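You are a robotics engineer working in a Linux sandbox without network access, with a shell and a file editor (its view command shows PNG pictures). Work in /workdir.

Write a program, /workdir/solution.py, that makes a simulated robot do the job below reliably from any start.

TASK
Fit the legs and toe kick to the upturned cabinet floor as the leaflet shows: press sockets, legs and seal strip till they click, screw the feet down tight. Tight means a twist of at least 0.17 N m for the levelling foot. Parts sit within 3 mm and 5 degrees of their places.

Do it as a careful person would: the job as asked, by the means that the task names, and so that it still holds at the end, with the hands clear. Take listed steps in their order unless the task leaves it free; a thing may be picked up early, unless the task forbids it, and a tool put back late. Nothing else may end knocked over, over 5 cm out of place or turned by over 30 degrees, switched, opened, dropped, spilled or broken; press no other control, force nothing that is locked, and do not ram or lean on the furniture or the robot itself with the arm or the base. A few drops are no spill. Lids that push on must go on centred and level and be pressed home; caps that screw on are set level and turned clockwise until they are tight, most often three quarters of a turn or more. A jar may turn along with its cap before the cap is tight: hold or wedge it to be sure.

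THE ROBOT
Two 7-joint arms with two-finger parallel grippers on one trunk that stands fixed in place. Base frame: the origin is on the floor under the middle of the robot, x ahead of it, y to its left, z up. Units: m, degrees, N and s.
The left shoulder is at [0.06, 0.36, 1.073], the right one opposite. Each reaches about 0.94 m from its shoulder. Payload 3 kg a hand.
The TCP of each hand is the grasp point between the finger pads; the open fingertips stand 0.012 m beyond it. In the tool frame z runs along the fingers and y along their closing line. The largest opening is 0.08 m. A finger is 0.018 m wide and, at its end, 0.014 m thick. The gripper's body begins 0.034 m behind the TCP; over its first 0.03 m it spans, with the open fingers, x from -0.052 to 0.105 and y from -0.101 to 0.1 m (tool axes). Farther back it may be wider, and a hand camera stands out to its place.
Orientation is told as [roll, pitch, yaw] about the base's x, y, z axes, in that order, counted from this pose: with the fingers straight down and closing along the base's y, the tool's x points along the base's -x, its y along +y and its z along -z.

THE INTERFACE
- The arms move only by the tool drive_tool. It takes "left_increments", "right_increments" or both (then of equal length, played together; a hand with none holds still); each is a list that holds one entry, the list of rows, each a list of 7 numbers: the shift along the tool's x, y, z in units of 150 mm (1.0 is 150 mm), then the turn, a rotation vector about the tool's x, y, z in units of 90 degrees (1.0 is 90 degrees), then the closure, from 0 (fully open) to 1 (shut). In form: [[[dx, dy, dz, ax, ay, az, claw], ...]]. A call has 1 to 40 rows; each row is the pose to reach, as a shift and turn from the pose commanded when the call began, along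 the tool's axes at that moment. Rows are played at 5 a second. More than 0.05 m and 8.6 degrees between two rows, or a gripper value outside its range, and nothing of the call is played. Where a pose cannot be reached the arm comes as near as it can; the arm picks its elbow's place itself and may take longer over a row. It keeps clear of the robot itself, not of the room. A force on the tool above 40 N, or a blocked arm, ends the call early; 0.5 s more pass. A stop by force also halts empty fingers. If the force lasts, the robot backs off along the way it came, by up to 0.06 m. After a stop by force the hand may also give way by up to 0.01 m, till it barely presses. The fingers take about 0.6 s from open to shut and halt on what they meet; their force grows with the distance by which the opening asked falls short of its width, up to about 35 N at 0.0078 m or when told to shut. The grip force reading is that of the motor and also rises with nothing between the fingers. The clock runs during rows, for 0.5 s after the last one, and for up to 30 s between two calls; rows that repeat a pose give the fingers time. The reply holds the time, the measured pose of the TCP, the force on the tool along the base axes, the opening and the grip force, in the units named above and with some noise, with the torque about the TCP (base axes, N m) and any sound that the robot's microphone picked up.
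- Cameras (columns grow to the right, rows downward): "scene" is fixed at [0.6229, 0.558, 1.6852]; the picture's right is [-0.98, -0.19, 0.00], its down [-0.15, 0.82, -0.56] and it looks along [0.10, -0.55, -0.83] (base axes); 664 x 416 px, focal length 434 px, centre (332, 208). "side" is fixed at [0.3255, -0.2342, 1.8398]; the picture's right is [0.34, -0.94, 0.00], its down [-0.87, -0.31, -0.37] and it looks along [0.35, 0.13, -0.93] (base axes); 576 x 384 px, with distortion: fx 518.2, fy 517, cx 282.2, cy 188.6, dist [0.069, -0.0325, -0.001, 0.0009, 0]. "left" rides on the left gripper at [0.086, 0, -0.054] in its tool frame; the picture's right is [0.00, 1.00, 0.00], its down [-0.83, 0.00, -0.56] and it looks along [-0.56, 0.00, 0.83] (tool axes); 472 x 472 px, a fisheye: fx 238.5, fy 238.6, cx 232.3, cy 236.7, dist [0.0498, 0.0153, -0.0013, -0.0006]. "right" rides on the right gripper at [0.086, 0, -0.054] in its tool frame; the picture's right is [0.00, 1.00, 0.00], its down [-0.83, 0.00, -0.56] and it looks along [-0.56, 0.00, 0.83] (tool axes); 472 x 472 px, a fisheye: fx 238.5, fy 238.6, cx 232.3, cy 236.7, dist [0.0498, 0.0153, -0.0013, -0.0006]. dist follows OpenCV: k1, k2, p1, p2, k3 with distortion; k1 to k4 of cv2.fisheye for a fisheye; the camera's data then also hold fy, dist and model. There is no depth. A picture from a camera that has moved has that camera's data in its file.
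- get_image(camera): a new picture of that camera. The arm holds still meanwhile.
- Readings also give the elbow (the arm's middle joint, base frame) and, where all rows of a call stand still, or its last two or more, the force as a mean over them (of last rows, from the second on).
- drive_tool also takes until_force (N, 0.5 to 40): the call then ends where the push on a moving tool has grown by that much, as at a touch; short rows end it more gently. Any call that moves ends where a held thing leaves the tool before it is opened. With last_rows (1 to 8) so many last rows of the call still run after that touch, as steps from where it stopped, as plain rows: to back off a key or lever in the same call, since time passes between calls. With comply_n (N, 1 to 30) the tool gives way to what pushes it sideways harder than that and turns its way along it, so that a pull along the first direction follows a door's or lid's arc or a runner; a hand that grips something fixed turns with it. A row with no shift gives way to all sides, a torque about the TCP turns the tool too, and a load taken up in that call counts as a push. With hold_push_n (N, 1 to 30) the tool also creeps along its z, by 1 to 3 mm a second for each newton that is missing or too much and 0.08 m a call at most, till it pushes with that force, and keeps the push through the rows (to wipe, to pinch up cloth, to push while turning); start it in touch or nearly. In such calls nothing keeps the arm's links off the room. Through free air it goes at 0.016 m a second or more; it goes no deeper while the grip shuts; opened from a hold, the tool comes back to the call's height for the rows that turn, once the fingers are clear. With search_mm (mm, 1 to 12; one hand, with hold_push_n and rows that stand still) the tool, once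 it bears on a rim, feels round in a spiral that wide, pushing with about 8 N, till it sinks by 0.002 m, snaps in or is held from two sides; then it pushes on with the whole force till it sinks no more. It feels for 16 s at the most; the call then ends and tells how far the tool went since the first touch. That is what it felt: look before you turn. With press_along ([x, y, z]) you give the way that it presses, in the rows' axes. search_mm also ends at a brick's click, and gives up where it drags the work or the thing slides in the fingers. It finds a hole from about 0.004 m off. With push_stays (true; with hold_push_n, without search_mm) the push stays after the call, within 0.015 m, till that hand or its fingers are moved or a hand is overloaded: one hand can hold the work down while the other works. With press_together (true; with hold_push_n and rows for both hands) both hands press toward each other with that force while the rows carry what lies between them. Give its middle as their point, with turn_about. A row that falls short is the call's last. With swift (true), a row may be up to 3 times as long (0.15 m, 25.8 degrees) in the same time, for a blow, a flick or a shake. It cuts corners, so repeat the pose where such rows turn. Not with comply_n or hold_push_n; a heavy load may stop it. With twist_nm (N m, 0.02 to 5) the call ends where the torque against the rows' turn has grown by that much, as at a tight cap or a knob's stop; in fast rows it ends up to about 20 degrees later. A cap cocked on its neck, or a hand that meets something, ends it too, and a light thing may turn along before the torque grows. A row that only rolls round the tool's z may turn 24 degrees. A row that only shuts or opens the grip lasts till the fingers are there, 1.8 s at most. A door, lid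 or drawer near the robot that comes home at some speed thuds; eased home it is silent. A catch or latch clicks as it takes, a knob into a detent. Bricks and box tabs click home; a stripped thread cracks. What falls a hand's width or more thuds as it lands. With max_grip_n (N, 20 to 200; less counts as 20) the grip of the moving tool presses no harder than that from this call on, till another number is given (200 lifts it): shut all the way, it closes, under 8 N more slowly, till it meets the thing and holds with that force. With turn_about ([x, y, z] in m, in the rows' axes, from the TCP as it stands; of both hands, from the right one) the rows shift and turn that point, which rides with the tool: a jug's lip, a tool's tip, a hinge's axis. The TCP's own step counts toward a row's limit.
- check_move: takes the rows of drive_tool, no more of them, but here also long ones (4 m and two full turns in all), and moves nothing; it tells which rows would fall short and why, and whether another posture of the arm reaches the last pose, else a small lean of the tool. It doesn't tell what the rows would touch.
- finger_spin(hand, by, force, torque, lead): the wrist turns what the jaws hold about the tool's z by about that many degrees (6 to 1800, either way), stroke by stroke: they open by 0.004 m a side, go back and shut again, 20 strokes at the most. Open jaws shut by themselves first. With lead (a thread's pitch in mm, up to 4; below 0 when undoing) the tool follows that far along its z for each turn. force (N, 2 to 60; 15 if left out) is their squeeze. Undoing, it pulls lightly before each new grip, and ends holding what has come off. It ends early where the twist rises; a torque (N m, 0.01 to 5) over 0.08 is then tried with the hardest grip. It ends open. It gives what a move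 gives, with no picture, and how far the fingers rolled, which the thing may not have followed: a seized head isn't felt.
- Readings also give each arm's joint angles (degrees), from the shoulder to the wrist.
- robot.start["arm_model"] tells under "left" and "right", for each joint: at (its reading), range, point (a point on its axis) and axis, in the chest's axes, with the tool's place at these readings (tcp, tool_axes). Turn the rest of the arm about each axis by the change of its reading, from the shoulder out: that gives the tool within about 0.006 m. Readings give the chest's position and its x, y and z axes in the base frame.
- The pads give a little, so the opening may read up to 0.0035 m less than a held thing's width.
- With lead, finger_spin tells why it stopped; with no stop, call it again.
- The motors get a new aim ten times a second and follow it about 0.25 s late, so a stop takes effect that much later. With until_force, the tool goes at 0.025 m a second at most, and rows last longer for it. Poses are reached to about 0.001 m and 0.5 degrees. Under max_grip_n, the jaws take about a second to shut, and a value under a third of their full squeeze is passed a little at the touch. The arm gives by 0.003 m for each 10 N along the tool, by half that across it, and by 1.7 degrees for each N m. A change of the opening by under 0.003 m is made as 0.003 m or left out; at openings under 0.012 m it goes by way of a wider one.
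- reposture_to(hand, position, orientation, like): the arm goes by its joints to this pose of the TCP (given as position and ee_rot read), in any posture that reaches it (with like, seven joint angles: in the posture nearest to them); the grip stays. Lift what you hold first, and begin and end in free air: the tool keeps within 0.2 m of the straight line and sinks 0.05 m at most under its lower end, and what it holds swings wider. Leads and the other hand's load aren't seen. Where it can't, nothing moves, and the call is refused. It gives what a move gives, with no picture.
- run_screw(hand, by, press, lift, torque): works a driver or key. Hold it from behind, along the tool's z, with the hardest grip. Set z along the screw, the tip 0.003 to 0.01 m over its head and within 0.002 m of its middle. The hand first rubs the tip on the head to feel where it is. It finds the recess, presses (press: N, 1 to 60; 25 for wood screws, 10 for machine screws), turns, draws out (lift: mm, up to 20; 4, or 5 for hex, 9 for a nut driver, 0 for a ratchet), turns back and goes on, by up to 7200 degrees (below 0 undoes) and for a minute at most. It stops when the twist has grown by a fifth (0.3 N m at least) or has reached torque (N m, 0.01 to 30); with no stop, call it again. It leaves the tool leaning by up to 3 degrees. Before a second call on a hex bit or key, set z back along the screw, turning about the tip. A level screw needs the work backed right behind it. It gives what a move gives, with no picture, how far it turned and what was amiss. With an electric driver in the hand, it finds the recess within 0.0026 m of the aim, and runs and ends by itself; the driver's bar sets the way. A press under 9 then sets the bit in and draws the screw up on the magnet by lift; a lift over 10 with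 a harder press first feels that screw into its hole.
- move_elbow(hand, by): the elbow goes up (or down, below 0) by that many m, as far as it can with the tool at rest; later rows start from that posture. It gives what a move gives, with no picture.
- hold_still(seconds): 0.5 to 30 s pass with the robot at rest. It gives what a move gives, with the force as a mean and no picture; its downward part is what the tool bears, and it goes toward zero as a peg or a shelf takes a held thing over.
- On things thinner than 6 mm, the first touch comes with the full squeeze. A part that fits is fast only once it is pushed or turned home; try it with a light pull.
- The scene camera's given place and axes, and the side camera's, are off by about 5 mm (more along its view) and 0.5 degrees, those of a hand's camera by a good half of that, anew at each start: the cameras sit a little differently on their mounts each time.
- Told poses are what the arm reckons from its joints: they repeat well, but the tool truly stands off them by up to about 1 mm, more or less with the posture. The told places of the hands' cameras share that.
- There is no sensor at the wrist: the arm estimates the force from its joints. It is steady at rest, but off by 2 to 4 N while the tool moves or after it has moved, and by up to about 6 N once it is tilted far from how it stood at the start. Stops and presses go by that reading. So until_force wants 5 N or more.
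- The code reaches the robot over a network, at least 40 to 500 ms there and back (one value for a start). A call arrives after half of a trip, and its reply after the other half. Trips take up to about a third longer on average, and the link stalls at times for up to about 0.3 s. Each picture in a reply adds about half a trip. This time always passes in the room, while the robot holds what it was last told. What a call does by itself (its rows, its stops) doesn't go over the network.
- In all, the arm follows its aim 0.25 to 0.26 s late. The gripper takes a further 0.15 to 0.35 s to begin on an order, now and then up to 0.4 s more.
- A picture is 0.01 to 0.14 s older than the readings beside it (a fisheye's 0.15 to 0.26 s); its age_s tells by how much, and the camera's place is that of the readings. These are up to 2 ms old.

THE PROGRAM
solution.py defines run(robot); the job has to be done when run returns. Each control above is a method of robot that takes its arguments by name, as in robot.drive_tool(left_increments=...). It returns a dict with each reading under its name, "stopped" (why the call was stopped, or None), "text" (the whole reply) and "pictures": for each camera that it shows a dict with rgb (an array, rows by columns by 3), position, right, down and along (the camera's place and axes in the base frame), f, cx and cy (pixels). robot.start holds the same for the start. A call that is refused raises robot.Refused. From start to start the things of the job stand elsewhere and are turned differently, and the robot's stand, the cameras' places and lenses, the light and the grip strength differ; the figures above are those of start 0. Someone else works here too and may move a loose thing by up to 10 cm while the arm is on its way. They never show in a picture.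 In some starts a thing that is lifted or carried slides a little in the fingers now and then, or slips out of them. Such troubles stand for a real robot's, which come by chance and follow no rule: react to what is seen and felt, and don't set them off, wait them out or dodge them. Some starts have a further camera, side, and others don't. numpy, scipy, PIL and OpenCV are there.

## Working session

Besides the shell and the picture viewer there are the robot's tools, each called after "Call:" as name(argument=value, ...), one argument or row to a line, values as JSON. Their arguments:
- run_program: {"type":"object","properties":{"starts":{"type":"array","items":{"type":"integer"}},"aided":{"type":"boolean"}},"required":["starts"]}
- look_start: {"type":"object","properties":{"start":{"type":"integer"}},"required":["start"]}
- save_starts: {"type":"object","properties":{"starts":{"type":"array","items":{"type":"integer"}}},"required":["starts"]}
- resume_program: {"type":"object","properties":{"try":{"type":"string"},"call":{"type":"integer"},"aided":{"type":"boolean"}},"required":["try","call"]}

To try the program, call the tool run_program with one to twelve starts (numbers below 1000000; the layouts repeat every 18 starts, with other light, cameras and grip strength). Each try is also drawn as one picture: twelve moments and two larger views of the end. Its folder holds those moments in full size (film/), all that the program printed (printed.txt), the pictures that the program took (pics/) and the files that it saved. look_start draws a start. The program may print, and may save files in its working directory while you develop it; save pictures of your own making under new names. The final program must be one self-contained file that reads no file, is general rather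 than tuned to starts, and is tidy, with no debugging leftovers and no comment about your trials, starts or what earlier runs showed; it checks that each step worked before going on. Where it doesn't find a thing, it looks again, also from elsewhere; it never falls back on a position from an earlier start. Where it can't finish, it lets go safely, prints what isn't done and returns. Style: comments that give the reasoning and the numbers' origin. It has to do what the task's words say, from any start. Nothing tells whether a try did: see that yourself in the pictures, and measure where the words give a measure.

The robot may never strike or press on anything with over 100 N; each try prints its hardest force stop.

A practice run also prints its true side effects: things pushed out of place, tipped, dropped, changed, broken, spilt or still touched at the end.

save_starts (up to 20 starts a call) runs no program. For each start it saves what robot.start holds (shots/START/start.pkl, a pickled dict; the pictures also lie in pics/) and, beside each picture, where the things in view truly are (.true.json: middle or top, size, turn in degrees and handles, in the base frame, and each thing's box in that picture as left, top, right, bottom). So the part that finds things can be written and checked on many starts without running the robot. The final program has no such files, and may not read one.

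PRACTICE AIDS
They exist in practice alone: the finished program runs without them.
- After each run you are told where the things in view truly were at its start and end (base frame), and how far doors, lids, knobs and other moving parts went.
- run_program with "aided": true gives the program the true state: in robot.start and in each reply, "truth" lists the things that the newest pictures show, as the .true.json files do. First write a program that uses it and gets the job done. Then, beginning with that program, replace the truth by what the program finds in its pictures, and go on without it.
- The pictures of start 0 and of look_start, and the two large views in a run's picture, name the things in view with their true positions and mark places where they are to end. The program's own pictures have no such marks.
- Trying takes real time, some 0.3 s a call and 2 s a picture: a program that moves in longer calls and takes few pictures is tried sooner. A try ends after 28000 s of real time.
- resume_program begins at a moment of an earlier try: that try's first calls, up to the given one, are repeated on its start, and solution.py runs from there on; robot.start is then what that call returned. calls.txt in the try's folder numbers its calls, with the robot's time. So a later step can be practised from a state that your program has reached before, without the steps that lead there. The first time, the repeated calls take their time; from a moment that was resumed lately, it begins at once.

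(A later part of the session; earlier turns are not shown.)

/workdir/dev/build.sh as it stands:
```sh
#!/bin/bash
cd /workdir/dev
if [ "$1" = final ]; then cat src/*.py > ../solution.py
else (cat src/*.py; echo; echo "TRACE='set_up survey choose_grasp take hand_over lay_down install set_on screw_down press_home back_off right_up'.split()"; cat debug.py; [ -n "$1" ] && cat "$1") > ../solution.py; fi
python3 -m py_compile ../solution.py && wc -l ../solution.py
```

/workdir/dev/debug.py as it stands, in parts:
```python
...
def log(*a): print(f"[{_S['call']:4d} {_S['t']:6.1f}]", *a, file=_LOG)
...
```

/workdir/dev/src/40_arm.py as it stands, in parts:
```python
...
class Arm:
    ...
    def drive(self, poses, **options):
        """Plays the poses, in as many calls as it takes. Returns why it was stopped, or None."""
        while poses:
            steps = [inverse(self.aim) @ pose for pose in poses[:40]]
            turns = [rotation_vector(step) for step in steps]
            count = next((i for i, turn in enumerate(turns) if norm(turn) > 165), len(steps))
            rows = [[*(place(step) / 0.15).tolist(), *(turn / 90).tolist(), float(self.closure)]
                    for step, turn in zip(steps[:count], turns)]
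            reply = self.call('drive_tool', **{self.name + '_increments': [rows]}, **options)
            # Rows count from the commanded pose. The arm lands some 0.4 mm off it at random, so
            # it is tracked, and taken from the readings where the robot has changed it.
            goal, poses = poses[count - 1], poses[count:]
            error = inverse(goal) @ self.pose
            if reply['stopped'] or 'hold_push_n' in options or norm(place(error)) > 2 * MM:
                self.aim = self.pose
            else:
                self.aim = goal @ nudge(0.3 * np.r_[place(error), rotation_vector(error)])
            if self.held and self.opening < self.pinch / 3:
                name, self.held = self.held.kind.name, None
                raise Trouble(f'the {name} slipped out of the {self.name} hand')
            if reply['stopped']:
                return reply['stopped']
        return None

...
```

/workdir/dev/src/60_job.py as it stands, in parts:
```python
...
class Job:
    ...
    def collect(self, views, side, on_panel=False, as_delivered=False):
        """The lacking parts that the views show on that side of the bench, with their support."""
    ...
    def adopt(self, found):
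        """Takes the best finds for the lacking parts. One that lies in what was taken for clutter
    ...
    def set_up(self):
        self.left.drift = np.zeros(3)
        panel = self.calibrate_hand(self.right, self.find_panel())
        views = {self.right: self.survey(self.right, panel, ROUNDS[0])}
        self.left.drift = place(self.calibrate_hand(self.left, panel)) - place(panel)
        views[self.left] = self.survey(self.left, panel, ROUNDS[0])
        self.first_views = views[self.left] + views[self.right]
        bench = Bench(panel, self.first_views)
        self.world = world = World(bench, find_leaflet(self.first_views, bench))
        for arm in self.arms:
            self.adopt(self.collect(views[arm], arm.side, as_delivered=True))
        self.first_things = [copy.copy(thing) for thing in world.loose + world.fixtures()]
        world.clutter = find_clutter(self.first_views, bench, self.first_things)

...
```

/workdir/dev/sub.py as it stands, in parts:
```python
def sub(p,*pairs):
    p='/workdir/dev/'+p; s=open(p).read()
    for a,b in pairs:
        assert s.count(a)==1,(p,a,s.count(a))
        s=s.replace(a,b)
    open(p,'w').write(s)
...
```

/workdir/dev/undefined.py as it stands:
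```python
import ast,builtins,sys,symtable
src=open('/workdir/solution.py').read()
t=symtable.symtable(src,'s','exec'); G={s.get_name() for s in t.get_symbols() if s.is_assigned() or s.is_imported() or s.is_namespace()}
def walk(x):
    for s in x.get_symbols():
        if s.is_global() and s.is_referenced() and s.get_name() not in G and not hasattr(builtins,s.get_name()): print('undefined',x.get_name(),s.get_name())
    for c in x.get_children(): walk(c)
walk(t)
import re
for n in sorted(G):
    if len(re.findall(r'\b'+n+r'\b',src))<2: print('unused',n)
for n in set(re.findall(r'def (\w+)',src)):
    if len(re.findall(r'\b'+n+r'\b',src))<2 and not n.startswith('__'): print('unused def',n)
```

```bash
cd /workdir/dev; python3 - <<'E'
from sub import *
sub('src/40_arm.py',("if self.held and self.opening < self.pinch / 3:","if self.held and (self.opening < self.pinch / 3 or 'left the tool' in str(reply['stopped'])):"))
sub('src/60_job.py',("""        for arm in self.arms:
            self.adopt(self.collect(views[arm], arm.side, as_delivered=True))
""","""        self.adopt({thing: support for arm in self.arms
                    for thing, support in self.collect(views[arm], arm.side, as_delivered=True).items()})
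"""))
E
./build.sh; python3 undefined.py
```

```text
1850 ../solution.py
unused _restore
unused os
unused def _restore
```

Call:
run_program(
  starts=[5,7,8,9,10,11,12,13,14,15,16,17],
  aided=true,
)

```text
start 5: the program ran to its end; ended at 1506 s after 744 calls; force stops 0; side effects: none; picture: runs/028_start5/film.png
truly, at the start (base frame, m): toe kick board middle [0.79, -0.484, 0.76], turned 180.0 degrees; leg socket middle [0.741, 0.1, 0.74], turned 60.0 degrees; leg socket middle [0.674, 0.196, 0.74], turned -105.0 degrees; leg socket middle [0.688, 0.299, 0.74], turned -173.0 degrees; leg socket middle [0.91, 0.328, 0.74], turned 113.0 degrees; cabinet leg middle [0.616, 0.061, 0.736], turned -171.0 degrees; cabinet leg middle [0.58, 0.201, 0.736], turned -133.0 degrees; cabinet leg middle [0.774, 0.206, 0.736], turned 171.0 degrees; cabinet leg middle [0.837, 0.081, 0.736], turned 97.0 degrees; levelling foot middle [0.721, -0.399, 0.736], turned -67.0 degrees; levelling foot middle [0.735, -0.323, 0.736], turned -87.0 degrees; levelling foot middle [0.803, -0.37, 0.736], turned -2.0 degrees; levelling foot middle [0.902, -0.366, 0.736], turned -21.0 degrees; floor seal strip middle [0.747, -0.548, 0.73], turned -1.0 degrees; cabinet floor panel middle [0.738, -0.135, 0.729], turned -90.0 degrees
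truly, at the end (base frame, m): toe kick board middle [0.681, -0.135, 0.778], turned -90.0 degrees; leg socket middle [0.824, -0.04, 0.748], turned 0.0 degrees; leg socket middle [0.823, -0.23, 0.748], turned -90.0 degrees; leg socket middle [0.694, -0.04, 0.748], turned 180.0 degrees; leg socket middle [0.693, -0.23, 0.748], turned 0.0 degrees; cabinet leg middle [0.694, -0.04, 0.783], turned 75.0 degrees; cabinet leg middle [0.824, -0.04, 0.783], turned 180.0 degrees; cabinet leg middle [0.823, -0.23, 0.783], turned 60.0 degrees; cabinet leg middle [0.693, -0.23, 0.783], turned 36.0 degrees; levelling foot middle [0.824, -0.04, 0.824], turned -52.0 degrees; levelling foot middle [0.694, -0.04, 0.824], turned -110.0 degrees; levelling foot middle [0.823, -0.23, 0.824], turned 148.0 degrees; levelling foot middle [0.693, -0.23, 0.824], turned 104.0 degrees; floor seal strip middle [0.656, -0.135, 0.819], turned 90.0 degrees; door plank middle [0.705, 0.528, 0.732], turned 0.0 degrees; door plank middle [0.705, 0.453, 0.732], turned 0.0 degrees
Trouble: the socket slipped out of the right hand.
All parts are fitted.

start 7: the program ran to its end; ended at 1220 s after 650 calls; force stops 0; side effects: none; picture: runs/028_start7/film.png
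truly, at the start (base frame, m): toe kick board middle [0.72, -0.403, 0.76], turned 1.0 degrees; leg socket middle [0.608, 0.094, 0.74], turned 176.0 degrees; leg socket middle [0.862, 0.374, 0.74], turned -59.0 degrees; leg socket middle [0.721, 0.099, 0.74], turned -88.0 degrees; leg socket middle [0.651, 0.319, 0.74], turned 153.0 degrees; cabinet leg middle [0.755, 0.205, 0.736], turned -135.0 degrees; cabinet leg middle [0.658, 0.185, 0.736], turned -17.0 degrees; cabinet leg middle [0.727, 0.321, 0.736], turned 83.0 degrees; cabinet leg middle [0.559, 0.224, 0.736], turned -3.0 degrees; levelling foot middle [0.537, -0.309, 0.736], turned 40.0 degrees; levelling foot middle [0.663, -0.292, 0.736], turned -3.0 degrees; levelling foot middle [0.731, -0.271, 0.736], turned 178.0 degrees; levelling foot middle [0.911, -0.276, 0.736], turned -113.0 degrees; floor seal strip middle [0.66, -0.476, 0.73], turned -176.0 degrees; cabinet floor panel middle [0.688, -0.085, 0.729], turned -90.0 degrees; door plank middle [0.655, 0.428, 0.732], turned 0.0 degrees
truly, at the end (base frame, m): toe kick board middle [0.629, -0.085, 0.778], turned -90.0 degrees; leg socket middle [0.772, -0.181, 0.748], turned 180.0 degrees; leg socket middle [0.642, -0.181, 0.748], turned 180.0 degrees; leg socket middle [0.772, 0.009, 0.748], turned 1.0 degrees; leg socket middle [0.642, 0.009, 0.748], turned 90.0 degrees; cabinet leg middle [0.642, 0.009, 0.783], turned 75.0 degrees; cabinet leg middle [0.772, -0.181, 0.783], turned 60.0 degrees; cabinet leg middle [0.642, -0.181, 0.783], turned 60.0 degrees; cabinet leg middle [0.772, 0.009, 0.783], turned -24.0 degrees; levelling foot middle [0.772, 0.009, 0.824], turned -157.0 degrees; levelling foot middle [0.772, -0.181, 0.824], turned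 -168.0 degrees; levelling foot middle [0.642, 0.009, 0.824], turned -76.0 degrees; levelling foot middle [0.642, -0.181, 0.824], turned -8.0 degrees; floor seal strip middle [0.603, -0.085, 0.819], turned -90.0 degrees; door plank middle [0.655, 0.578, 0.732], turned 0.0 degrees; door plank middle [0.655, 0.503, 0.732], turned 0.0 degrees
All parts are fitted.

start 8: the program ran to its end; ended at 1207 s after 658 calls; force stops 1, the hardest at 42 N; side effects: none; picture: runs/028_start8/film.png
truly, at the start (base frame, m): toe kick board middle [0.68, -0.393, 0.76], turned -178.0 degrees; leg socket middle [0.816, 0.348, 0.74], turned -81.0 degrees; leg socket middle [0.701, 0.274, 0.74], turned -105.0 degrees; leg socket middle [0.55, 0.223, 0.74], turned 177.0 degrees; leg socket middle [0.785, 0.196, 0.74], turned -160.0 degrees; cabinet leg middle [0.93, 0.313, 0.736], turned -72.0 degrees; cabinet leg middle [0.59, 0.335, 0.736], turned 153.0 degrees; cabinet leg middle [0.567, 0.161, 0.736], turned 143.0 degrees; cabinet leg middle [0.672, 0.167, 0.736], turned -98.0 degrees; levelling foot middle [0.577, -0.301, 0.736], turned 92.0 degrees; levelling foot middle [0.671, -0.309, 0.736], turned -104.0 degrees; levelling foot middle [0.76, -0.301, 0.736], turned -112.0 degrees; levelling foot middle [0.862, -0.305, 0.736], turned 176.0 degrees; floor seal strip middle [0.699, -0.484, 0.73], turned 7.0 degrees; door plank middle [0.655, 0.428, 0.732], turned 0.0 degrees; door plank middle [0.655, 0.503, 0.732], turned 0.0 degrees
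truly, at the end (base frame, m): toe kick board middle [0.629, -0.085, 0.778], turned -90.0 degrees; leg socket middle [0.643, -0.181, 0.748], turned -90.0 degrees; leg socket middle [0.773, 0.009, 0.748], turned -90.0 degrees; leg socket middle [0.773, -0.181, 0.748], turned -180.0 degrees; leg socket middle [0.643, 0.009, 0.748], turned 180.0 degrees; cabinet leg middle [0.643, -0.181, 0.783], turned 71.0 degrees; cabinet leg middle [0.643, 0.009, 0.783], turned 165.0 degrees; cabinet leg middle [0.773, 0.009, 0.783], turned -29.0 degrees; cabinet leg middle [0.773, -0.181, 0.783], turned 60.0 degrees; levelling foot middle [0.773, -0.181, 0.824], turned -149.0 degrees; levelling foot middle [0.643, 0.009, 0.824], turned 30.0 degrees; levelling foot middle [0.773, 0.009, 0.824], turned 39.0 degrees; levelling foot middle [0.643, -0.181, 0.824], turned -17.0 degrees; floor seal strip middle [0.604, -0.085, 0.819], turned 90.0 degrees; door plank middle [0.655, 0.578, 0.732], turned 0.0 degrees; door plank middle [0.655, 0.503, 0.732], turned 0.0 degrees
Trouble: the right hand did not get hold of the foot.
Trouble: the seal strip did not click.
All parts are fitted.

start 9: the program ran to its end; ended at 1331 s after 719 calls; force stops 2, the hardest at 42 N; side effects: none; picture: runs/028_start9/film.png
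truly, at the start (base frame, m): toe kick board middle [0.695, -0.393, 0.76], turned -178.0 degrees; leg socket middle [0.568, 0.125, 0.74], turned 178.0 degrees; leg socket middle [0.606, 0.356, 0.74], turned -10.0 degrees; leg socket middle [0.805, 0.375, 0.74], turned 102.0 degrees; leg socket middle [0.786, 0.249, 0.74], turned -164.0 degrees; cabinet leg middle [0.784, 0.143, 0.736], turned -46.0 degrees; cabinet leg middle [0.579, 0.253, 0.736], turned -100.0 degrees; cabinet leg middle [0.659, 0.111, 0.736], turned -130.0 degrees; cabinet leg middle [0.68, 0.222, 0.736], turned -83.0 degrees; levelling foot middle [0.56, -0.284, 0.736], turned -70.0 degrees; levelling foot middle [0.647, -0.278, 0.736], turned 50.0 degrees; levelling foot middle [0.744, -0.301, 0.736], turned -114.0 degrees; levelling foot middle [0.885, -0.345, 0.736], turned -39.0 degrees; floor seal strip middle [0.707, -0.47, 0.73], turned 1.0 degrees; cabinet floor panel middle [0.688, -0.085, 0.729], turned -90.0 degrees; cabinet leg leaflet middle [0.934, -0.025, 0.853], turned -90.0 degrees
truly, at the end (base frame, m): toe kick board middle [0.629, -0.085, 0.778], turned -90.0 degrees; leg socket middle [0.772, 0.009, 0.748], turned -180.0 degrees; leg socket middle [0.642, -0.181, 0.748], turned -90.0 degrees; leg socket middle [0.642, 0.009, 0.748], turned 90.0 degrees; leg socket middle [0.772, -0.181, 0.748], turned 180.0 degrees; cabinet leg middle [0.772, 0.009, 0.783], turned 45.0 degrees; cabinet leg middle [0.642, 0.009, 0.783], turned -97.0 degrees; cabinet leg middle [0.642, -0.181, 0.783], turned 59.0 degrees; cabinet leg middle [0.772, -0.181, 0.783], turned 61.0 degrees; levelling foot middle [0.772, -0.181, 0.824], turned 35.0 degrees; levelling foot middle [0.642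, 0.009, 0.824], turned 156.0 degrees; levelling foot middle [0.772, 0.009, 0.824], turned -84.0 degrees; levelling foot middle [0.642, -0.181, 0.824], turned 111.0 degrees; floor seal strip middle [0.604, -0.085, 0.819], turned 90.0 degrees; door plank middle [0.655, 0.578, 0.732], turned 0.0 degrees; door plank middle [0.655, 0.503, 0.732], turned 0.0 degrees
Trouble: the leg slipped out of the left hand.
Trouble: the seal strip did not click.
Trouble: the seal strip did not click.
Trouble: the seal strip slipped out of the right hand.
All parts are fitted.

start 10: the program ran to its end; ended at 1363 s after 688 calls; force stops 0; side effects: none; picture: runs/028_start10/film.png
truly, at the start (base frame, m): toe kick board middle [0.682, -0.395, 0.76], turned 178.0 degrees; leg socket middle [0.684, 0.332, 0.74], turned 15.0 degrees; leg socket middle [0.758, 0.195, 0.74], turned -103.0 degrees; leg socket middle [0.615, 0.221, 0.74], turned 15.0 degrees; leg socket middle [0.583, 0.129, 0.74], turned 42.0 degrees; cabinet leg middle [0.578, 0.346, 0.736], turned 132.0 degrees; cabinet leg middle [0.55, 0.22, 0.736], turned 103.0 degrees; cabinet leg middle [0.823, 0.305, 0.736], turned 132.0 degrees; cabinet leg middle [0.934, 0.234, 0.736], turned -3.0 degrees; levelling foot middle [0.586, -0.291, 0.736], turned 50.0 degrees; levelling foot middle [0.681, -0.268, 0.736], turned -90.0 degrees; levelling foot middle [0.778, -0.28, 0.736], turned -80.0 degrees; levelling foot middle [0.913, -0.36, 0.736], turned 57.0 degrees; floor seal strip middle [0.772, -0.478, 0.73], turned -4.0 degrees; cabinet floor panel middle [0.688, -0.085, 0.729], turned -90.0 degrees; door plank middle [0.655, 0.428, 0.732], turned 0.0 degrees
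truly, at the end (base frame, m): toe kick board middle [0.63, -0.086, 0.778], turned -90.0 degrees; leg socket middle [0.642, -0.181, 0.748], turned -90.0 degrees; leg socket middle [0.643, 0.009, 0.748], turned -90.0 degrees; leg socket middle [0.772, -0.181, 0.748], turned 0.0 degrees; leg socket middle [0.773, 0.009, 0.748], turned 90.0 degrees; cabinet leg middle [0.772, -0.181, 0.783], turned 165.0 degrees; cabinet leg middle [0.773, 0.009, 0.783], turned -61.0 degrees; cabinet leg middle [0.643, 0.009, 0.783], turned -86.0 degrees; cabinet leg middle [0.642, -0.181, 0.783], turned 54.0 degrees; levelling foot middle [0.772, -0.181, 0.824], turned 130.0 degrees; levelling foot middle [0.643, 0.009, 0.824], turned -30.0 degrees; levelling foot middle [0.773, 0.009, 0.824], turned 84.0 degrees; levelling foot middle [0.642, -0.181, 0.824], turned -152.0 degrees; floor seal strip middle [0.605, -0.086, 0.818], turned 90.0 degrees; door plank middle [0.655, 0.578, 0.732], turned 0.0 degrees; door plank middle [0.655, 0.503, 0.732], turned 0.0 degrees
Trouble: the socket is not where it was.
All parts are fitted.

start 11: the program ran to its end; ended at 1329 s after 665 calls; force stops 0; side effects: none; picture: runs/028_start11/film.png
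truly, at the start (base frame, m): toe kick board middle [0.696, -0.375, 0.76], turned -178.0 degrees; leg socket middle [0.673, 0.2, 0.74], turned 136.0 degrees; leg socket middle [0.606, 0.108, 0.74], turned 35.0 degrees; leg socket middle [0.735, 0.355, 0.74], turned 120.0 degrees; leg socket middle [0.779, 0.198, 0.74], turned 171.0 degrees; cabinet leg middle [0.771, 0.116, 0.736], turned 149.0 degrees; cabinet leg middle [0.786, 0.284, 0.736], turned 112.0 degrees; cabinet leg middle [0.611, 0.289, 0.736], turned -41.0 degrees; cabinet leg middle [0.93, 0.255, 0.736], turned -77.0 degrees; levelling foot middle [0.579, -0.278, 0.736], turned -4.0 degrees; levelling foot middle [0.658, -0.261, 0.736], turned -91.0 degrees; levelling foot middle [0.737, -0.264, 0.736], turned 84.0 degrees; levelling foot middle [0.917, -0.317, 0.736], turned 7.0 degrees; floor seal strip middle [0.745, -0.463, 0.73], turned 10.0 degrees; door plank middle [0.655, 0.428, 0.732], turned 0.0 degrees; cabinet floor panel middle [0.688, -0.085, 0.729], turned -90.0 degrees
truly, at the end (base frame, m): toe kick board middle [0.629, -0.085, 0.778], turned -90.0 degrees; leg socket middle [0.772, 0.009, 0.748], turned 180.0 degrees; leg socket middle [0.772, -0.181, 0.748], turned 0.0 degrees; leg socket middle [0.642, -0.18, 0.748], turned 0.0 degrees; leg socket middle [0.642, 0.01, 0.748], turned -180.0 degrees; cabinet leg middle [0.772, -0.181, 0.783], turned 59.0 degrees; cabinet leg middle [0.642, 0.01, 0.783], turned -178.0 degrees; cabinet leg middle [0.772, 0.009, 0.783], turned 45.0 degrees; cabinet leg middle [0.642, -0.18, 0.783], turned 94.0 degrees; levelling foot middle [0.772, 0.009, 0.824], turned 100.0 degrees; levelling foot middle [0.772, -0.181, 0.824], turned -47.0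 degrees; levelling foot middle [0.642, 0.01, 0.824], turned 128.0 degrees; levelling foot middle [0.642, -0.18, 0.824], turned 127.0 degrees; floor seal strip middle [0.604, -0.084, 0.818], turned 90.0 degrees; door plank middle [0.655, 0.503, 0.732], turned 0.0 degrees; door plank middle [0.655, 0.428, 0.732], turned 0.0 degrees
Trouble: the leg is not where it was.
All parts are fitted.

start 12: the program ran to its end; ended at 1302 s after 668 calls; force stops 0; side effects: none; picture: runs/028_start12/film.png
truly, at the start (base frame, m): toe kick board middle [0.681, -0.392, 0.76], turned 179.0 degrees; leg socket middle [0.647, 0.093, 0.74], turned 94.0 degrees; leg socket middle [0.701, 0.345, 0.74], turned -172.0 degrees; leg socket middle [0.904, 0.23, 0.74], turned 75.0 degrees; leg socket middle [0.583, 0.184, 0.74], turned -41.0 degrees; cabinet leg middle [0.719, 0.145, 0.736], turned 76.0 degrees; cabinet leg middle [0.74, 0.225, 0.736], turned -14.0 degrees; cabinet leg middle [0.817, 0.258, 0.736], turned -62.0 degrees; cabinet leg middle [0.832, 0.377, 0.736], turned -45.0 degrees; levelling foot middle [0.586, -0.295, 0.736], turned 32.0 degrees; levelling foot middle [0.667, -0.29, 0.736], turned -86.0 degrees; levelling foot middle [0.913, -0.346, 0.736], turned 98.0 degrees; levelling foot middle [0.773, -0.274, 0.736], turned 98.0 degrees; floor seal strip middle [0.686, -0.468, 0.73], turned -6.0 degrees; cabinet floor panel middle [0.688, -0.085, 0.729], turned -90.0 degrees; door plank middle [0.655, 0.428, 0.732], turned 0.0 degrees
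truly, at the end (base frame, m): toe kick board middle [0.629, -0.085, 0.778], turned -90.0 degrees; leg socket middle [0.772, -0.181, 0.748], turned 90.0 degrees; leg socket middle [0.642, 0.009, 0.748], turned -180.0 degrees; leg socket middle [0.642, -0.181, 0.748], turned 90.0 degrees; leg socket middle [0.772, 0.009, 0.748], turned 0.0 degrees; cabinet leg middle [0.642, 0.009, 0.783], turned 75.0 degrees; cabinet leg middle [0.642, -0.181, 0.783], turned 60.0 degrees; cabinet leg middle [0.772, 0.009, 0.783], turned 45.0 degrees; cabinet leg middle [0.772, -0.181, 0.783], turned 60.0 degrees; levelling foot middle [0.772, -0.181, 0.824], turned 155.0 degrees; levelling foot middle [0.642, 0.009, 0.824], turned 19.0 degrees; levelling foot middle [0.642, -0.181, 0.824], turned -142.0 degrees; levelling foot middle [0.772, 0.009, 0.824], turned -97.0 degrees; floor seal strip middle [0.604, -0.085, 0.818], turned 90.0 degrees; door plank middle [0.655, 0.578, 0.732], turned 0.0 degrees; door plank middle [0.655, 0.503, 0.732], turned 0.0 degrees
Trouble: there is less room round the socket than it seemed.
All parts are fitted.

start 13: the program ran to its end; ended at 1368 s after 683 calls; force stops 1, the hardest at 42 N; side effects: none; picture: runs/028_start13/film.png
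truly, at the start (base frame, m): toe kick board middle [0.693, -0.401, 0.76], turned -175.0 degrees; leg socket middle [0.758, 0.143, 0.74], turned -165.0 degrees; leg socket middle [0.586, 0.119, 0.74], turned 83.0 degrees; leg socket middle [0.707, 0.345, 0.74], turned 164.0 degrees; leg socket middle [0.566, 0.216, 0.74], turned 173.0 degrees; cabinet leg middle [0.665, 0.109, 0.736], turned 104.0 degrees; cabinet leg middle [0.67, 0.242, 0.736], turned 50.0 degrees; cabinet leg middle [0.792, 0.31, 0.736], turned 64.0 degrees; cabinet leg middle [0.935, 0.294, 0.736], turned 67.0 degrees; levelling foot middle [0.595, -0.29, 0.736], turned -98.0 degrees; levelling foot middle [0.673, -0.299, 0.736], turned -85.0 degrees; levelling foot middle [0.756, -0.292, 0.736], turned -67.0 degrees; levelling foot middle [0.884, -0.381, 0.736], turned -136.0 degrees; floor seal strip middle [0.704, -0.489, 0.73], turned -174.0 degrees; door plank middle [0.655, 0.428, 0.732], turned 0.0 degrees; cabinet floor panel middle [0.688, -0.085, 0.729], turned -90.0 degrees
truly, at the end (base frame, m): toe kick board middle [0.63, -0.085, 0.778], turned -90.0 degrees; leg socket middle [0.643, 0.011, 0.748], turned 179.0 degrees; leg socket middle [0.773, -0.18, 0.748], turned 90.0 degrees; leg socket middle [0.643, -0.179, 0.748], turned 180.0 degrees; leg socket middle [0.773, 0.01, 0.748], turned 180.0 degrees; cabinet leg middle [0.773, 0.01, 0.783], turned -27.0 degrees; cabinet leg middle [0.773, -0.18, 0.783], turned 60.0 degrees; cabinet leg middle [0.643, 0.011, 0.783], turned 75.0 degrees; cabinet leg middle [0.643, -0.179, 0.783], turned 76.0 degrees; levelling foot middle [0.773, -0.18, 0.824], turned 22.0 degrees; levelling foot middle [0.643, 0.011, 0.824], turned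 20.0 degrees; levelling foot middle [0.773, 0.01, 0.824], turned -37.0 degrees; levelling foot middle [0.643, -0.179, 0.824], turned 44.0 degrees; floor seal strip middle [0.605, -0.085, 0.819], turned -90.0 degrees; door plank middle [0.655, 0.578, 0.732], turned 0.0 degrees; door plank middle [0.655, 0.503, 0.732], turned 0.0 degrees
Trouble: the socket did not click.
All parts are fitted.

start 14: the program ran to its end; ended at 1284 s after 697 calls; force stops 0; side effects: none; picture: runs/028_start14/film.png
truly, at the start (base frame, m): toe kick board middle [0.697, -0.388, 0.76], turned 178.0 degrees; leg socket middle [0.583, 0.318, 0.74], turned 115.0 degrees; leg socket middle [0.713, 0.202, 0.74], turned -43.0 degrees; leg socket middle [0.542, 0.105, 0.74], turned 178.0 degrees; leg socket middle [0.746, 0.112, 0.74], turned 82.0 degrees; cabinet leg middle [0.644, 0.109, 0.736], turned 128.0 degrees; cabinet leg middle [0.7, 0.305, 0.736], turned 58.0 degrees; cabinet leg middle [0.539, 0.19, 0.736], turned 94.0 degrees; cabinet leg middle [0.921, 0.32, 0.736], turned -88.0 degrees; levelling foot middle [0.569, -0.305, 0.736], turned -95.0 degrees; levelling foot middle [0.697, -0.29, 0.736], turned -89.0 degrees; levelling foot middle [0.912, -0.31, 0.736], turned 94.0 degrees; levelling foot middle [0.819, -0.285, 0.736], turned 156.0 degrees; floor seal strip middle [0.761, -0.48, 0.73], turned 3.0 degrees; cabinet floor panel middle [0.688, -0.085, 0.729], turned -90.0 degrees; door plank middle [0.655, 0.428, 0.732], turned 0.0 degrees
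truly, at the end (base frame, m): toe kick board middle [0.629, -0.084, 0.778], turned -90.0 degrees; leg socket middle [0.643, 0.01, 0.748], turned 90.0 degrees; leg socket middle [0.773, 0.01, 0.748], turned 0.0 degrees; leg socket middle [0.772, -0.18, 0.748], turned 180.0 degrees; leg socket middle [0.642, -0.18, 0.748], turned 90.0 degrees; cabinet leg middle [0.643, 0.01, 0.783], turned -75.0 degrees; cabinet leg middle [0.772, -0.18, 0.783], turned 59.0 degrees; cabinet leg middle [0.773, 0.01, 0.783], turned -35.0 degrees; cabinet leg middle [0.642, -0.18, 0.783], turned 60.0 degrees; levelling foot middle [0.773, 0.01, 0.824], turned 71.0 degrees; levelling foot middle [0.643, 0.01, 0.824], turned 16.0 degrees; levelling foot middle [0.642, -0.18, 0.824], turned -147.0 degrees; levelling foot middle [0.772, -0.18, 0.824], turned -102.0 degrees; floor seal strip middle [0.604, -0.084, 0.818], turned 90.0 degrees; door plank middle [0.655, 0.578, 0.732], turned 0.0 degrees; door plank middle [0.655, 0.503, 0.732], turned 0.0 degrees
Trouble: the left hand did not get hold of the leg.
Trouble: the leg is not where it was.
Trouble: the seal strip slipped out of the right hand.
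All parts are fitted.

start 15: the program ran to its end; ended at 1217 s after 665 calls; force stops 0; side effects: none; picture: runs/028_start15/film.png
truly, at the start (base frame, m): toe kick board middle [0.671, -0.373, 0.76], turned -4.0 degrees; leg socket middle [0.736, 0.217, 0.74], turned -74.0 degrees; leg socket middle [0.698, 0.106, 0.74], turned 43.0 degrees; leg socket middle [0.551, 0.088, 0.74], turned 87.0 degrees; leg socket middle [0.601, 0.257, 0.74], turned 32.0 degrees; cabinet leg middle [0.89, 0.267, 0.736], turned 174.0 degrees; cabinet leg middle [0.797, 0.363, 0.736], turned -76.0 degrees; cabinet leg middle [0.571, 0.167, 0.736], turned -138.0 degrees; cabinet leg middle [0.774, 0.095, 0.736], turned 148.0 degrees; levelling foot middle [0.567, -0.276, 0.736], turned -91.0 degrees; levelling foot middle [0.668, -0.285, 0.736], turned -104.0 degrees; levelling foot middle [0.777, -0.274, 0.736], turned -97.0 degrees; levelling foot middle [0.854, -0.377, 0.736], turned 73.0 degrees; floor seal strip middle [0.739, -0.484, 0.73], turned 0.0 degrees; cabinet floor panel middle [0.688, -0.085, 0.729], turned -90.0 degrees; cabinet leg leaflet middle [0.932, -0.033, 0.853], turned -90.0 degrees
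truly, at the end (base frame, m): toe kick board middle [0.629, -0.087, 0.778], turned -90.0 degrees; leg socket middle [0.642, 0.009, 0.748], turned -90.0 degrees; leg socket middle [0.642, -0.181, 0.748], turned 90.0 degrees; leg socket middle [0.772, -0.181, 0.748], turned 90.0 degrees; leg socket middle [0.772, 0.009, 0.748], turned 90.0 degrees; cabinet leg middle [0.642, 0.009, 0.783], turned -97.0 degrees; cabinet leg middle [0.772, 0.009, 0.783], turned 30.0 degrees; cabinet leg middle [0.772, -0.181, 0.783], turned 60.0 degrees; cabinet leg middle [0.642, -0.181, 0.783], turned 104.0 degrees; levelling foot middle [0.642, 0.009, 0.824], turned -17.0 degrees; levelling foot middle [0.772, -0.181, 0.824], turned -14.0 degrees; levelling foot middle [0.772, 0.009, 0.824], turned 53.0 degrees; levelling foot middle [0.642, -0.181, 0.824], turned -107.0 degrees; floor seal strip middle [0.604, -0.087, 0.819], turned 90.0 degrees; door plank middle [0.655, 0.578, 0.732], turned 0.0 degrees; door plank middle [0.655, 0.503, 0.732], turned 0.0 degrees
All parts are fitted.

start 16: the program ran to its end; ended at 1273 s after 676 calls; force stops 0; side effects: none; picture: runs/028_start16/film.png
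truly, at the start (base frame, m): toe kick board middle [0.668, -0.37, 0.76], turned -179.0 degrees; leg socket middle [0.628, 0.126, 0.74], turned -88.0 degrees; leg socket middle [0.59, 0.276, 0.74], turned -32.0 degrees; leg socket middle [0.757, 0.231, 0.74], turned 65.0 degrees; leg socket middle [0.757, 0.139, 0.74], turned -104.0 degrees; cabinet leg middle [0.834, 0.338, 0.736], turned -8.0 degrees; cabinet leg middle [0.667, 0.212, 0.736], turned 89.0 degrees; cabinet leg middle [0.851, 0.234, 0.736], turned 175.0 degrees; cabinet leg middle [0.543, 0.153, 0.736], turned 66.0 degrees; levelling foot middle [0.578, -0.279, 0.736], turned -177.0 degrees; levelling foot middle [0.669, -0.282, 0.736], turned -87.0 degrees; levelling foot middle [0.815, -0.288, 0.736], turned -82.0 degrees; levelling foot middle [0.902, -0.325, 0.736], turned 30.0 degrees; floor seal strip middle [0.678, -0.441, 0.73], turned 1.0 degrees; cabinet floor panel middle [0.688, -0.085, 0.729], turned -90.0 degrees; door plank middle [0.655, 0.428, 0.732], turned 0.0 degrees
truly, at the end (base frame, m): toe kick board middle [0.629, -0.086, 0.778], turned -90.0 degrees; leg socket middle [0.772, -0.181, 0.748], turned -90.0 degrees; leg socket middle [0.642, -0.18, 0.748], turned 0.0 degrees; leg socket middle [0.772, 0.009, 0.748], turned 90.0 degrees; leg socket middle [0.642, 0.01, 0.748], turned -90.0 degrees; cabinet leg middle [0.772, -0.181, 0.783], turned 49.0 degrees; cabinet leg middle [0.642, -0.18, 0.783], turned -104.0 degrees; cabinet leg middle [0.642, 0.01, 0.783], turned 76.0 degrees; cabinet leg middle [0.772, 0.009, 0.783], turned -60.0 degrees; levelling foot middle [0.642, 0.01, 0.824], turned -102.0 degrees; levelling foot middle [0.772, -0.181, 0.824], turned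 3.0 degrees; levelling foot middle [0.772, 0.009, 0.824], turned 68.0 degrees; levelling foot middle [0.642, -0.18, 0.824], turned 97.0 degrees; floor seal strip middle [0.604, -0.086, 0.819], turned 90.0 degrees; door plank middle [0.655, 0.578, 0.732], turned 0.0 degrees; door plank middle [0.655, 0.503, 0.732], turned 0.0 degrees
Trouble: the socket slipped out of the left hand.
Trouble: the leg is not where it was.
All parts are fitted.

start 17: the program ran to its end; ended at 1314 s after 719 calls; force stops 1, the hardest at 43 N; side effects: none; picture: runs/028_start17/film.png
truly, at the start (base frame, m): toe kick board middle [0.833, -0.386, 0.76], turned 175.0 degrees; leg socket middle [0.611, 0.124, 0.74], turned -36.0 degrees; leg socket middle [0.598, 0.295, 0.74], turned 69.0 degrees; leg socket middle [0.766, 0.126, 0.74], turned -98.0 degrees; leg socket middle [0.675, 0.209, 0.74], turned -79.0 degrees; cabinet leg middle [0.773, 0.222, 0.736], turned 156.0 degrees; cabinet leg middle [0.897, 0.264, 0.736], turned 32.0 degrees; cabinet leg middle [0.741, 0.365, 0.736], turned 164.0 degrees; cabinet leg middle [0.825, 0.326, 0.736], turned -85.0 degrees; levelling foot middle [0.64, -0.357, 0.736], turned 92.0 degrees; levelling foot middle [0.636, -0.269, 0.736], turned -87.0 degrees; levelling foot middle [0.862, -0.286, 0.736], turned 9.0 degrees; levelling foot middle [0.582, -0.435, 0.736], turned -57.0 degrees; floor seal strip middle [0.81, -0.493, 0.73], turned 171.0 degrees; door plank middle [0.655, 0.578, 0.732], turned 0.0 degrees; door plank middle [0.655, 0.503, 0.732], turned 0.0 degrees
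truly, at the end (base frame, m): toe kick board middle [0.629, -0.086, 0.778], turned -90.0 degrees; leg socket middle [0.772, 0.009, 0.748], turned 0.0 degrees; leg socket middle [0.642, -0.181, 0.748], turned 90.0 degrees; leg socket middle [0.642, 0.009, 0.748], turned -90.0 degrees; leg socket middle [0.772, -0.181, 0.748], turned -90.0 degrees; cabinet leg middle [0.772, -0.181, 0.783], turned -50.0 degrees; cabinet leg middle [0.642, -0.181, 0.783], turned 49.0 degrees; cabinet leg middle [0.772, 0.009, 0.783], turned -78.0 degrees; cabinet leg middle [0.642, 0.009, 0.783], turned -7.0 degrees; levelling foot middle [0.772, 0.009, 0.824], turned -104.0 degrees; levelling foot middle [0.642, 0.009, 0.824], turned 18.0 degrees; levelling foot middle [0.642, -0.181, 0.824], turned 129.0 degrees; levelling foot middle [0.772, -0.181, 0.824], turned 78.0 degrees; floor seal strip middle [0.604, -0.086, 0.819], turned 90.0 degrees; door plank middle [0.655, 0.578, 0.732], turned 0.0 degrees; door plank middle [0.655, 0.503, 0.732], turned 0.0 degrees
Trouble: the socket slipped out of the left hand.
Trouble: the leg slipped out of the left hand.
Trouble: the leg is not where it was.
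Trouble: the seal strip did not click.
All parts are fitted.
```

```bash
cd /workdir/dev; cat > T <<'E'
#!/bin/bash
# T run pattern before after : calls around the troubles
for n in $(grep "PRINT Trouble: .*$2" /workdir/runs/$1*/log.txt | cut -c2-5); do echo "--- $1 $n"; ./C $1 $((n-$3)) $((n+$4)) | sed "s/ J \[.*sw -*[0-9]*//; s/ T \[[^]]*\]//"; done
E
chmod +x T; W=400 ./T 028_start8 "did not click" 11 16 | cut -c1-200
```

```text
--- 028_start8 647
[ 636 1172.4] . r 6 [ 655.5 -214. 888.7] [0.0, 0.2, 58.0] F [0.5, -0.1, 1.1] o 0.0201 46.4 
[ 637 1174.2] . r 6 [603.3 -46.4 874.5] [0.0, -0.2, 90.4] F [0.6, -1.0, 0.6] o 0.0201 47.5 
[ 638 1175.3] . r 3 [603.8 -46.5 844.1] [0.0, -0.1, 90.3] F [-0.6, -1.2, 0.4] o 0.0201 47.3 
[ 639 1175.3] look 71 right HELD r seal strip err(tool) [-0.5 -0.3 3.7] tilt 2 vs 0 yaw -0
[ 639 1175.3] hold 71 seal strip moved [-0. 0.1 2.6] 1.5 sup 0.88
[ 639 1175.3] fit sight_seat [71] 13 step [ 0.02 1.74 -0.51 0. 0. -0.4 ] spread [0.19 0.12 0.26 0. 0. 0.07] seen 0.19 sup 0.69
[ 640 1176.8] . r 2 [604.5 -45.6 845.3] [-0.2, 1.7, 89.8] F [-1.3, 0.1, 2.2] o 0.0201 47.2 
[ 641 1176.8] look 72 right HELD r seal strip err(tool) [-0.7 -0. 0.6] tilt 0 vs 0 yaw 0
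[ 641 1176.8] hold 72 seal strip moved [-0. -0. -0.3] 0.2 sup 0.90
[ 641 1176.8] fit sight_seat [72] 13 step [0. 0.92 0.06 0. 0. 0.05] spread [0.16 0.13 0.27 0. 0. 0.07] seen 0.19 sup 0.69
[ 642 1180.9] . r 13 {'until_force': 6} [604.4 -43.7 823.8] [0.0, 2.0, 89.8] F [0.0, -2.2, 3.0] o 0.0201 47.3 STOP  13 (right hand): touch
[ 642 1180.9] < set_on [604.5 -44.12 822.65] lean [-1.71 -0. ] yaw 89.8 1.2s z 823.8
[ 642 1180.9] > press_home right
[ 643 1183.5] . r 10 {'hold_push_n': 30} [604.8 -43.7 822.2] [-0.5, 1.5, 89.9] F [-3.0, -1.1, 32.0] o 0.0201 47.4 
[ 644 1184.6] . r 3 [604.8 -43.7 822.1] [-0.6, 1.4, 89.9] F [-4.9, -3.0, 37.7] o 0.0201 47.4 
[ 645 1185.8] . r 3 [604.8 -43.7 822.1] [-0.7, 1.4, 89.9] F [-3.8, -3.6, 41.4] o 0.0201 46.5 
[ 646 1186.8] . r 3 [605.6 -43.4 823.1] [-0.7, 1.3, 89.9] F [-4.9, -2.4, 12.7] o 0.0201 47.2 {'stops so far': '1, the hardest at 42 N'} STOP  2 (right hand): the force on the tool passed its limit at 
[ 647 1188.3] . r 5 {'hold_push_n': 2} [605.4 -43.4 824.2] [-0.8, 1.4, 89.9] F [0.0, -0.6, 0.6] o 0.0201 47.6 {'stops so far': '1, the hardest at 42 N'} 
[ 647 1188.3] PRINT Trouble: the seal strip did not click.
[ 647 1188.3] > back_off
[ 648 1189.5] . r 3 [605.8 -44.2 874.5] [-0.7, 1.3, 89.8] F [0.6, 0.4, 1.2] o 0.0201 46.7 {'stops so far': '1, the hardest at 42 N'} 
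[ 648 1189.5] ADVANCE seal strip None
[ 648 1189.5] > install right None [604.5 -44.12 822.59] lean [-1.71 -0. ] yaw 89.8 0
[ 648 1189.5] > set_on right None [604.5 -44.12 822.59] lean [-1.71 -0. ] yaw 89.8
[ 649 1191.6] . r 7 [605.2 -44. 845.4] [0.2, 1.6, 89.9] F [0.4, -0.3, 0.4] o 0.0201 46.9 {'stops so far': '1, the hardest at 42 N'} 
[ 650 1191.6] look 73 right HELD r seal strip err(tool) [-0.1 -0.3 -0.1] tilt 1 vs 0 yaw 0
[ 650 1191.6] hold 73 seal strip moved [ 0. -0. -1.4] 0.1 sup 0.92
[ 650 1191.6] fit sight_seat [73] 13 step [ 0.56 -0.65 -0.54 0. 0. -0. ] spread [0.15 0.14 0.26 0. 0. 0.07] seen 0.19 sup 0.70
[ 651 1195.5] . r 14 {'until_force': 6} [605.5 -44.8 823.6] [0.2, 1.4, 89.8] F [-1.7, -2.6, 4.0] o 0.0201 46.8 {'stops so far': '1, the hardest at 42 N'} STOP  14 (right hand): touch
[ 651 1195.5] < set_on [604.99 -44.77 820.69] lean [-1.64 -0.01] yaw 89.8 0.4s z 823.6
[ 651 1195.5] > press_home right
[ 652 1198.1] . r 10 {'hold_push_n': 30} [604.7 -44.9 822.2] [-0.5, 1.5, 89.7] F [-5.8, -5.3, 32.4] o 0.0201 46.8 {'heard': 'snap', 'stops so far': '1, the hardest at 42 N'} 
[ 653 1199.7] . r 5 {'hold_push_n': 2} [605. -44.9 822.3] [-0.1, 1.5, 89.8] F [-0.9, -0.4, 0.6] o 0.0201 47.1 {'stops so far': '1, the hardest at 42 N'} 
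[ 654 1200.7] . r 1 [605. -45. 821.] [0.0, 1.5, 89.8] F [-0.8, -0.9, 2.3] o 0.0338 0.1 {'stops so far': '1, the hardest at 42 N'} 
[ 655 1202.1] . r 4 [605. -43.2 882. ] [-0.1, 1.5, 89.7] F [-1.7, -0.9, 1.3] o 0.0338 0.1 {'stops so far': '1, the hardest at 42 N'} 
[ 656 1204.0] . r 6 [ 620. -208.3 945. ] [-0.4, 0.8, 51.1] F [-0.1, -1.6, 1.9] o 0.0338 0.1 {'stops so far': '1, the hardest at 42 N'} 
[ 657 1205.7] . r 6 [ 635.6 -374.4 1009.7] [-0.2, -0.2, 12.8] F [-0.9, -0.4, 0.8] o 0.0338 0.0 {'stops so far': '1, the hardest at 42 N'} 
[ 658 1207.1] . r 4 [ 640.7 -429.5 1030.2] [-0.2, 0.3, 0.2] F [0.2, -0.4, 2.7] o 0.0338 0.1 {'stops so far': '1, the hardest at 42 N'} 
[ 658 1207.1] PRINT All parts are fitted.
[ 658 1207.1] END cpu 132.800738153
```

```bash
cd /workdir/dev; sed -i "s/s\/ T \\\\\[\[^\]\]\*\\\\\]\/\/\"/s\/ T \\\\[[^]]*\\\\]\/\/; s\/'stops so far': '[^']*'\/\/; s\/spread.*seen\/seen\/\"/" T; cat T; W=400 ./T 028_start17 "did not click" 9 8 | cut -c1-170;  W=400 ./T 028_start13 "did not click" 9 8 | cut -c1-170
```

```text
#!/bin/bash
# T run pattern before after : calls around the troubles
for n in $(grep "PRINT Trouble: .*$2" /workdir/runs/$1*/log.txt | cut -c2-5); do echo "--- $1 $n"; ./C $1 $((n-$3)) $((n+$4)) | sed "s/ J \[.*sw -*[0-9]*//; s/ T \[[^]]*\]//; s/'stops so far': '[^']*'//; s/spread.*seen/seen/"; done
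--- 028_start17 708
[ 699 1281.4] . r 6 [ 743.2 -413.5 889.6] [-0.2, 0.1, 158.0] F [0.4, -1.3, -0.3] o 0.0198 48.4 
[ 700 1283.3] . r 6 [ 660.3 -191.8 889.2] [0.1, 0.1, 117.5] F [-0.5, 1.5, -1.8] o 0.0198 48.2 
[ 701 1285.5] . r 8 [605.9 -45.9 843.9] [-0.1, 0.1, 89.7] F [0.6, 0.6, 0.6] o 0.0198 48.1 
[ 702 1285.5] look 78 right HELD r seal strip err(tool) [-0.9 -0.6 1. ] tilt 0 vs 0 yaw 0
[ 702 1285.5] hold 78 seal strip moved [-0. -0. 0.] 0.0 sup 0.97
[ 702 1285.5] fit sight_seat [78] 13 step [-1.05 -0.28 -0.88 0. 0. -0.22] seen 0.17 sup 0.76
[ 703 1288.3] . r 13 {'until_force': 6} [605.6 -45.5 832.6] [-0.2, -0.4, 89.9] F [-0.8, -0.2, 0.3] o 0.0198 47.9 STOP  9 (right hand): touch
[ 703 1288.3] < set_on [604.05 -46.07 821.14] lean [-0.21 -0. ] yaw 89.7 0.8s z 832.6
[ 703 1288.3] > press_home right
[ 704 1290.8] . r 10 {'hold_push_n': 30} [605.1 -45.6 832.8] [-0.6, 0.0, 89.3] F [-2.7, -1.6, 31.2] o 0.0198 48.1 
[ 705 1292.0] . r 3 [605.2 -45.6 832.7] [-0.6, 0.0, 89.3] F [-4.2, -2.4, 35.0] o 0.0198 48.1 
[ 706 1293.1] . r 3 [605.2 -45.6 832.7] [-0.8, 0.0, 89.3] F [-3.7, -1.7, 38.3] o 0.0198 48.1 
[ 707 1294.0] . r 3 [606.1 -45.8 832.5] [-0.7, -0.1, 89.3] F [-0.4, 1.0, 1.9] o 0.0198 48.4 {} STOP  2 (right hand): the force on the tool passed its limit at 43 N (the r
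[ 708 1295.5] . r 5 {'hold_push_n': 2} [606.1 -45.9 832.5] [-0.8, 0.0, 89.3] F [-0.5, 0.1, 3.1] o 0.0198 47.8 {} 
[ 708 1295.5] PRINT Trouble: the seal strip did not click.
[ 708 1295.5] > back_off
[ 709 1296.7] . r 3 [605.4 -45.4 881.7] [-0.8, 0.0, 89.3] F [-0.8, 1.0, -1.5] o 0.0198 47.6 {} 
[ 709 1296.7] ADVANCE seal strip None
[ 709 1296.7] > install right None [604.05 -46.07 822.02] lean [-0.21 -0. ] yaw 89.7 0
[ 709 1296.7] > set_on right None [604.05 -46.07 822.02] lean [-0.21 -0. ] yaw 89.7
[ 710 1298.8] . r 7 [603.8 -45.6 843.8] [0.2, 0.0, 89.8] F [0.0, 1.7, 0.7] o 0.0198 47.8 {} 
[ 711 1298.8] look 79 right HELD r seal strip err(tool) [-0.6 0.3 0.8] tilt 1 vs 0 yaw 0
[ 711 1298.8] hold 79 seal strip moved [-0. -0.2 0.2] 0.2 sup 0.96
[ 711 1298.8] fit sight_seat [79] 13 step [ 1.17 -0.92 -0.63 0. 0. 0.71] seen 0.16 sup 0.76
[ 712 1302.6] . r 13 {'until_force': 6} [605.2 -46.7 823.9] [-0.2, 0.4, 90.2] F [-0.9, 0.4, 0.8] o 0.0198 48.0 {} STOP  13 (right hand): touch
[ 712 1302.6] < set_on [604.69 -46.99 821.47] lean [-0.43 -0. ] yaw 90.2 0.5s z 823.9
[ 712 1302.6] > press_home right
[ 713 1305.1] . r 10 {'hold_push_n': 30} [604. -46.7 822.4] [-0.9, 0.3, 90.2] F [-4.4, -0.7, 31.1] o 0.0198 48.2 {'heard': 'snap', } 
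[ 714 1306.7] . r 5 {'hold_push_n': 2} [604.2 -46.9 822.5] [-0.2, 0.3, 90.3] F [-0.1, -0.2, 2.9] o 0.0198 48.0 {} 
[ 715 1307.8] . r 1 [604.4 -47. 821.6] [0.2, 0.6, 90.3] F [0.1, 1.2, -0.4] o 0.0339 0.0 {} 
[ 716 1309.2] . r 4 [604.8 -46.9 881.8] [0.2, 0.6, 90.3] F [-0.6, -0.1, -0.3] o 0.0339 0.1 {} 
--- 028_start13 147
[ 138 252.7] look 30 left HELD l socket err(tool) [-0.2 -0.4 0.8] tilt 1 vs 0 yaw -0
[ 138 252.7] hold 30 socket moved [-0. -0.1 -0. ] 0.1 sup 0.92
[ 138 252.7] fit sight_seat [30] 7 step [-0.73 -0.15 0.06 0. 0. 0.12] seen 0.34 sup 0.88
[ 139 256.1] . l 13 {'until_force': 6} [ 643.8 -180. 771.3] [0.0, -4.6, -73.7] F [-0.9, 1.5, 2.7] o 0.0387 43.5 STOP  11 (left hand): touch
[ 140 274.0] . l 10 {'hold_push_n': 10, 'search_mm': 4} [ 640.7 -177.7 764.2] [1.7, -5.4, -73.5] F [5.6, -4.2, 6.3] o 0.0385 42.7 {'the left tool went since the first tou
[ 140 274.0] < set_on [ 643.6 -180.88 761.14] lean [-4.57 -1.15] yaw -73.9 0.3s z 763.5
[ 140 274.0] > press_home left
[ 141 276.8] . l 10 {'hold_push_n': 30} [ 640.8 -177.8 763.8] [1.7, -5.1, -73.5] F [7.5, -3.9, 28.8] o 0.0385 43.5 
[ 142 278.1] . l 3 [ 640.8 -177.8 763.8] [1.7, -5.2, -73.4] F [7.8, -5.2, 31.5] o 0.0385 43.4 
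[ 143 279.4] . l 3 [ 640.7 -177.8 763.8] [1.8, -5.1, -73.4] F [8.9, -4.5, 34.2] o 0.0385 43.2 
[ 144 280.7] . l 3 [ 640.8 -177.9 763.7] [1.7, -5.0, -73.4] F [8.0, -3.6, 37.3] o 0.0385 43.3 
[ 145 282.0] . l 3 [ 640.8 -177.9 763.7] [1.7, -5.1, -73.4] F [8.6, -5.1, 39.8] o 0.0385 42.6 
[ 146 283.1] . l 3 [ 641.2 -178. 764.4] [1.7, -5.1, -73.4] F [-0.6, -2.0, 0.6] o 0.0385 42.9 {} STOP  2 (left hand): the force on the tool passed its limit at 42 N (the r
[ 147 284.8] . l 5 {'hold_push_n': 2} [ 641.1 -178.1 764.4] [1.7, -5.1, -73.4] F [-0.8, -2.3, 0.2] o 0.0385 42.7 {} 
[ 147 284.8] PRINT Trouble: the socket did not click.
[ 147 284.8] > back_off
[ 148 286.1] . l 3 [ 641.6 -177.8 813.5] [1.7, -5.1, -73.4] F [-1.9, -1.2, 0.1] o 0.0385 42.4 {} 
[ 148 286.1] ADVANCE socket 3
[ 148 286.1] > install left 3 [ 643.6 -180.88 761.07] lean [-4.57 -1.15] yaw -73.9 0
[ 148 286.1] > set_on left 3 [ 643.6 -180.88 761.07] lean [-4.57 -1.15] yaw -73.9
[ 149 287.9] . l 5 [ 643.3 -180.4 783.6] [-0.1, -4.6, -73.8] F [0.1, -1.0, 0.8] o 0.0385 42.6 {} 
[ 150 287.9] look 31 left HELD l socket err(tool) [-0.1 -0.6 1. ] tilt 1 vs 0 yaw -2
[ 150 287.9] hold 31 socket moved [ 0. -0.1 0. ] 0.3 sup 0.94
[ 150 287.9] fit sight_seat [31] 7 step [-1.16 0.91 0.36 0. 0. -0.12] seen 0.35 sup 0.88
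[ 151 291.8] . l 12 {'until_force': 6} [ 642.4 -178.9 764.3] [-0.1, -4.5, -73.3] F [-0.9, -0.6, 2.5] o 0.0385 42.9 {} STOP  12 (left hand): touch
[ 151 291.8] < set_on [ 642.56 -180.03 761.46] lean [-4.28 -1.05] yaw -73.3 0.2s z 763.6
[ 151 291.8] > press_home left
[ 152 294.5] . l 10 {'hold_push_n': 30} [ 641.9 -178.9 762.6] [0.1, -4.8, -73.2] F [-2.2, -1.9, 27.4] o 0.0385 42.6 {'heard': 'snap', } 
[ 153 296.2] . l 5 {'hold_push_n': 2} [ 642. -179. 762.6] [0.1, -4.7, -73.2] F [-1.7, -1.1, 2.0] o 0.0385 43.3 {} 
[ 154 297.6] . l 1 [ 642.2 -179.1 762.6] [-0.4, -4.2, -73.1] F [1.0, -1.1, 2.1] o 0.0526 0.1 {} 
[ 155 299.1] . l 4 [ 641.8 -174.2 822.6] [-0.4, -4.2, -73.1] F [0.9, -0.4, 3.2] o 0.0526 0.0 {} 
[ 155 299.1] ADVANCE leg 0
[ 155 299.1] > choose_grasp list function 0
[ 155 299.1] < choose_grasp Grasp(right leg1@[665.3 107.8 736.3] [670.4 87.39 740.05] lean [0. 0.] yaw 104.0 cost 20) 6.7s 
[ 155 299.1] > take Grasp(right leg1@[665.3 107.8 736.3] [670.4 87.39 740.05] lean [0. 0.] yaw 104.0 cost 20)
```

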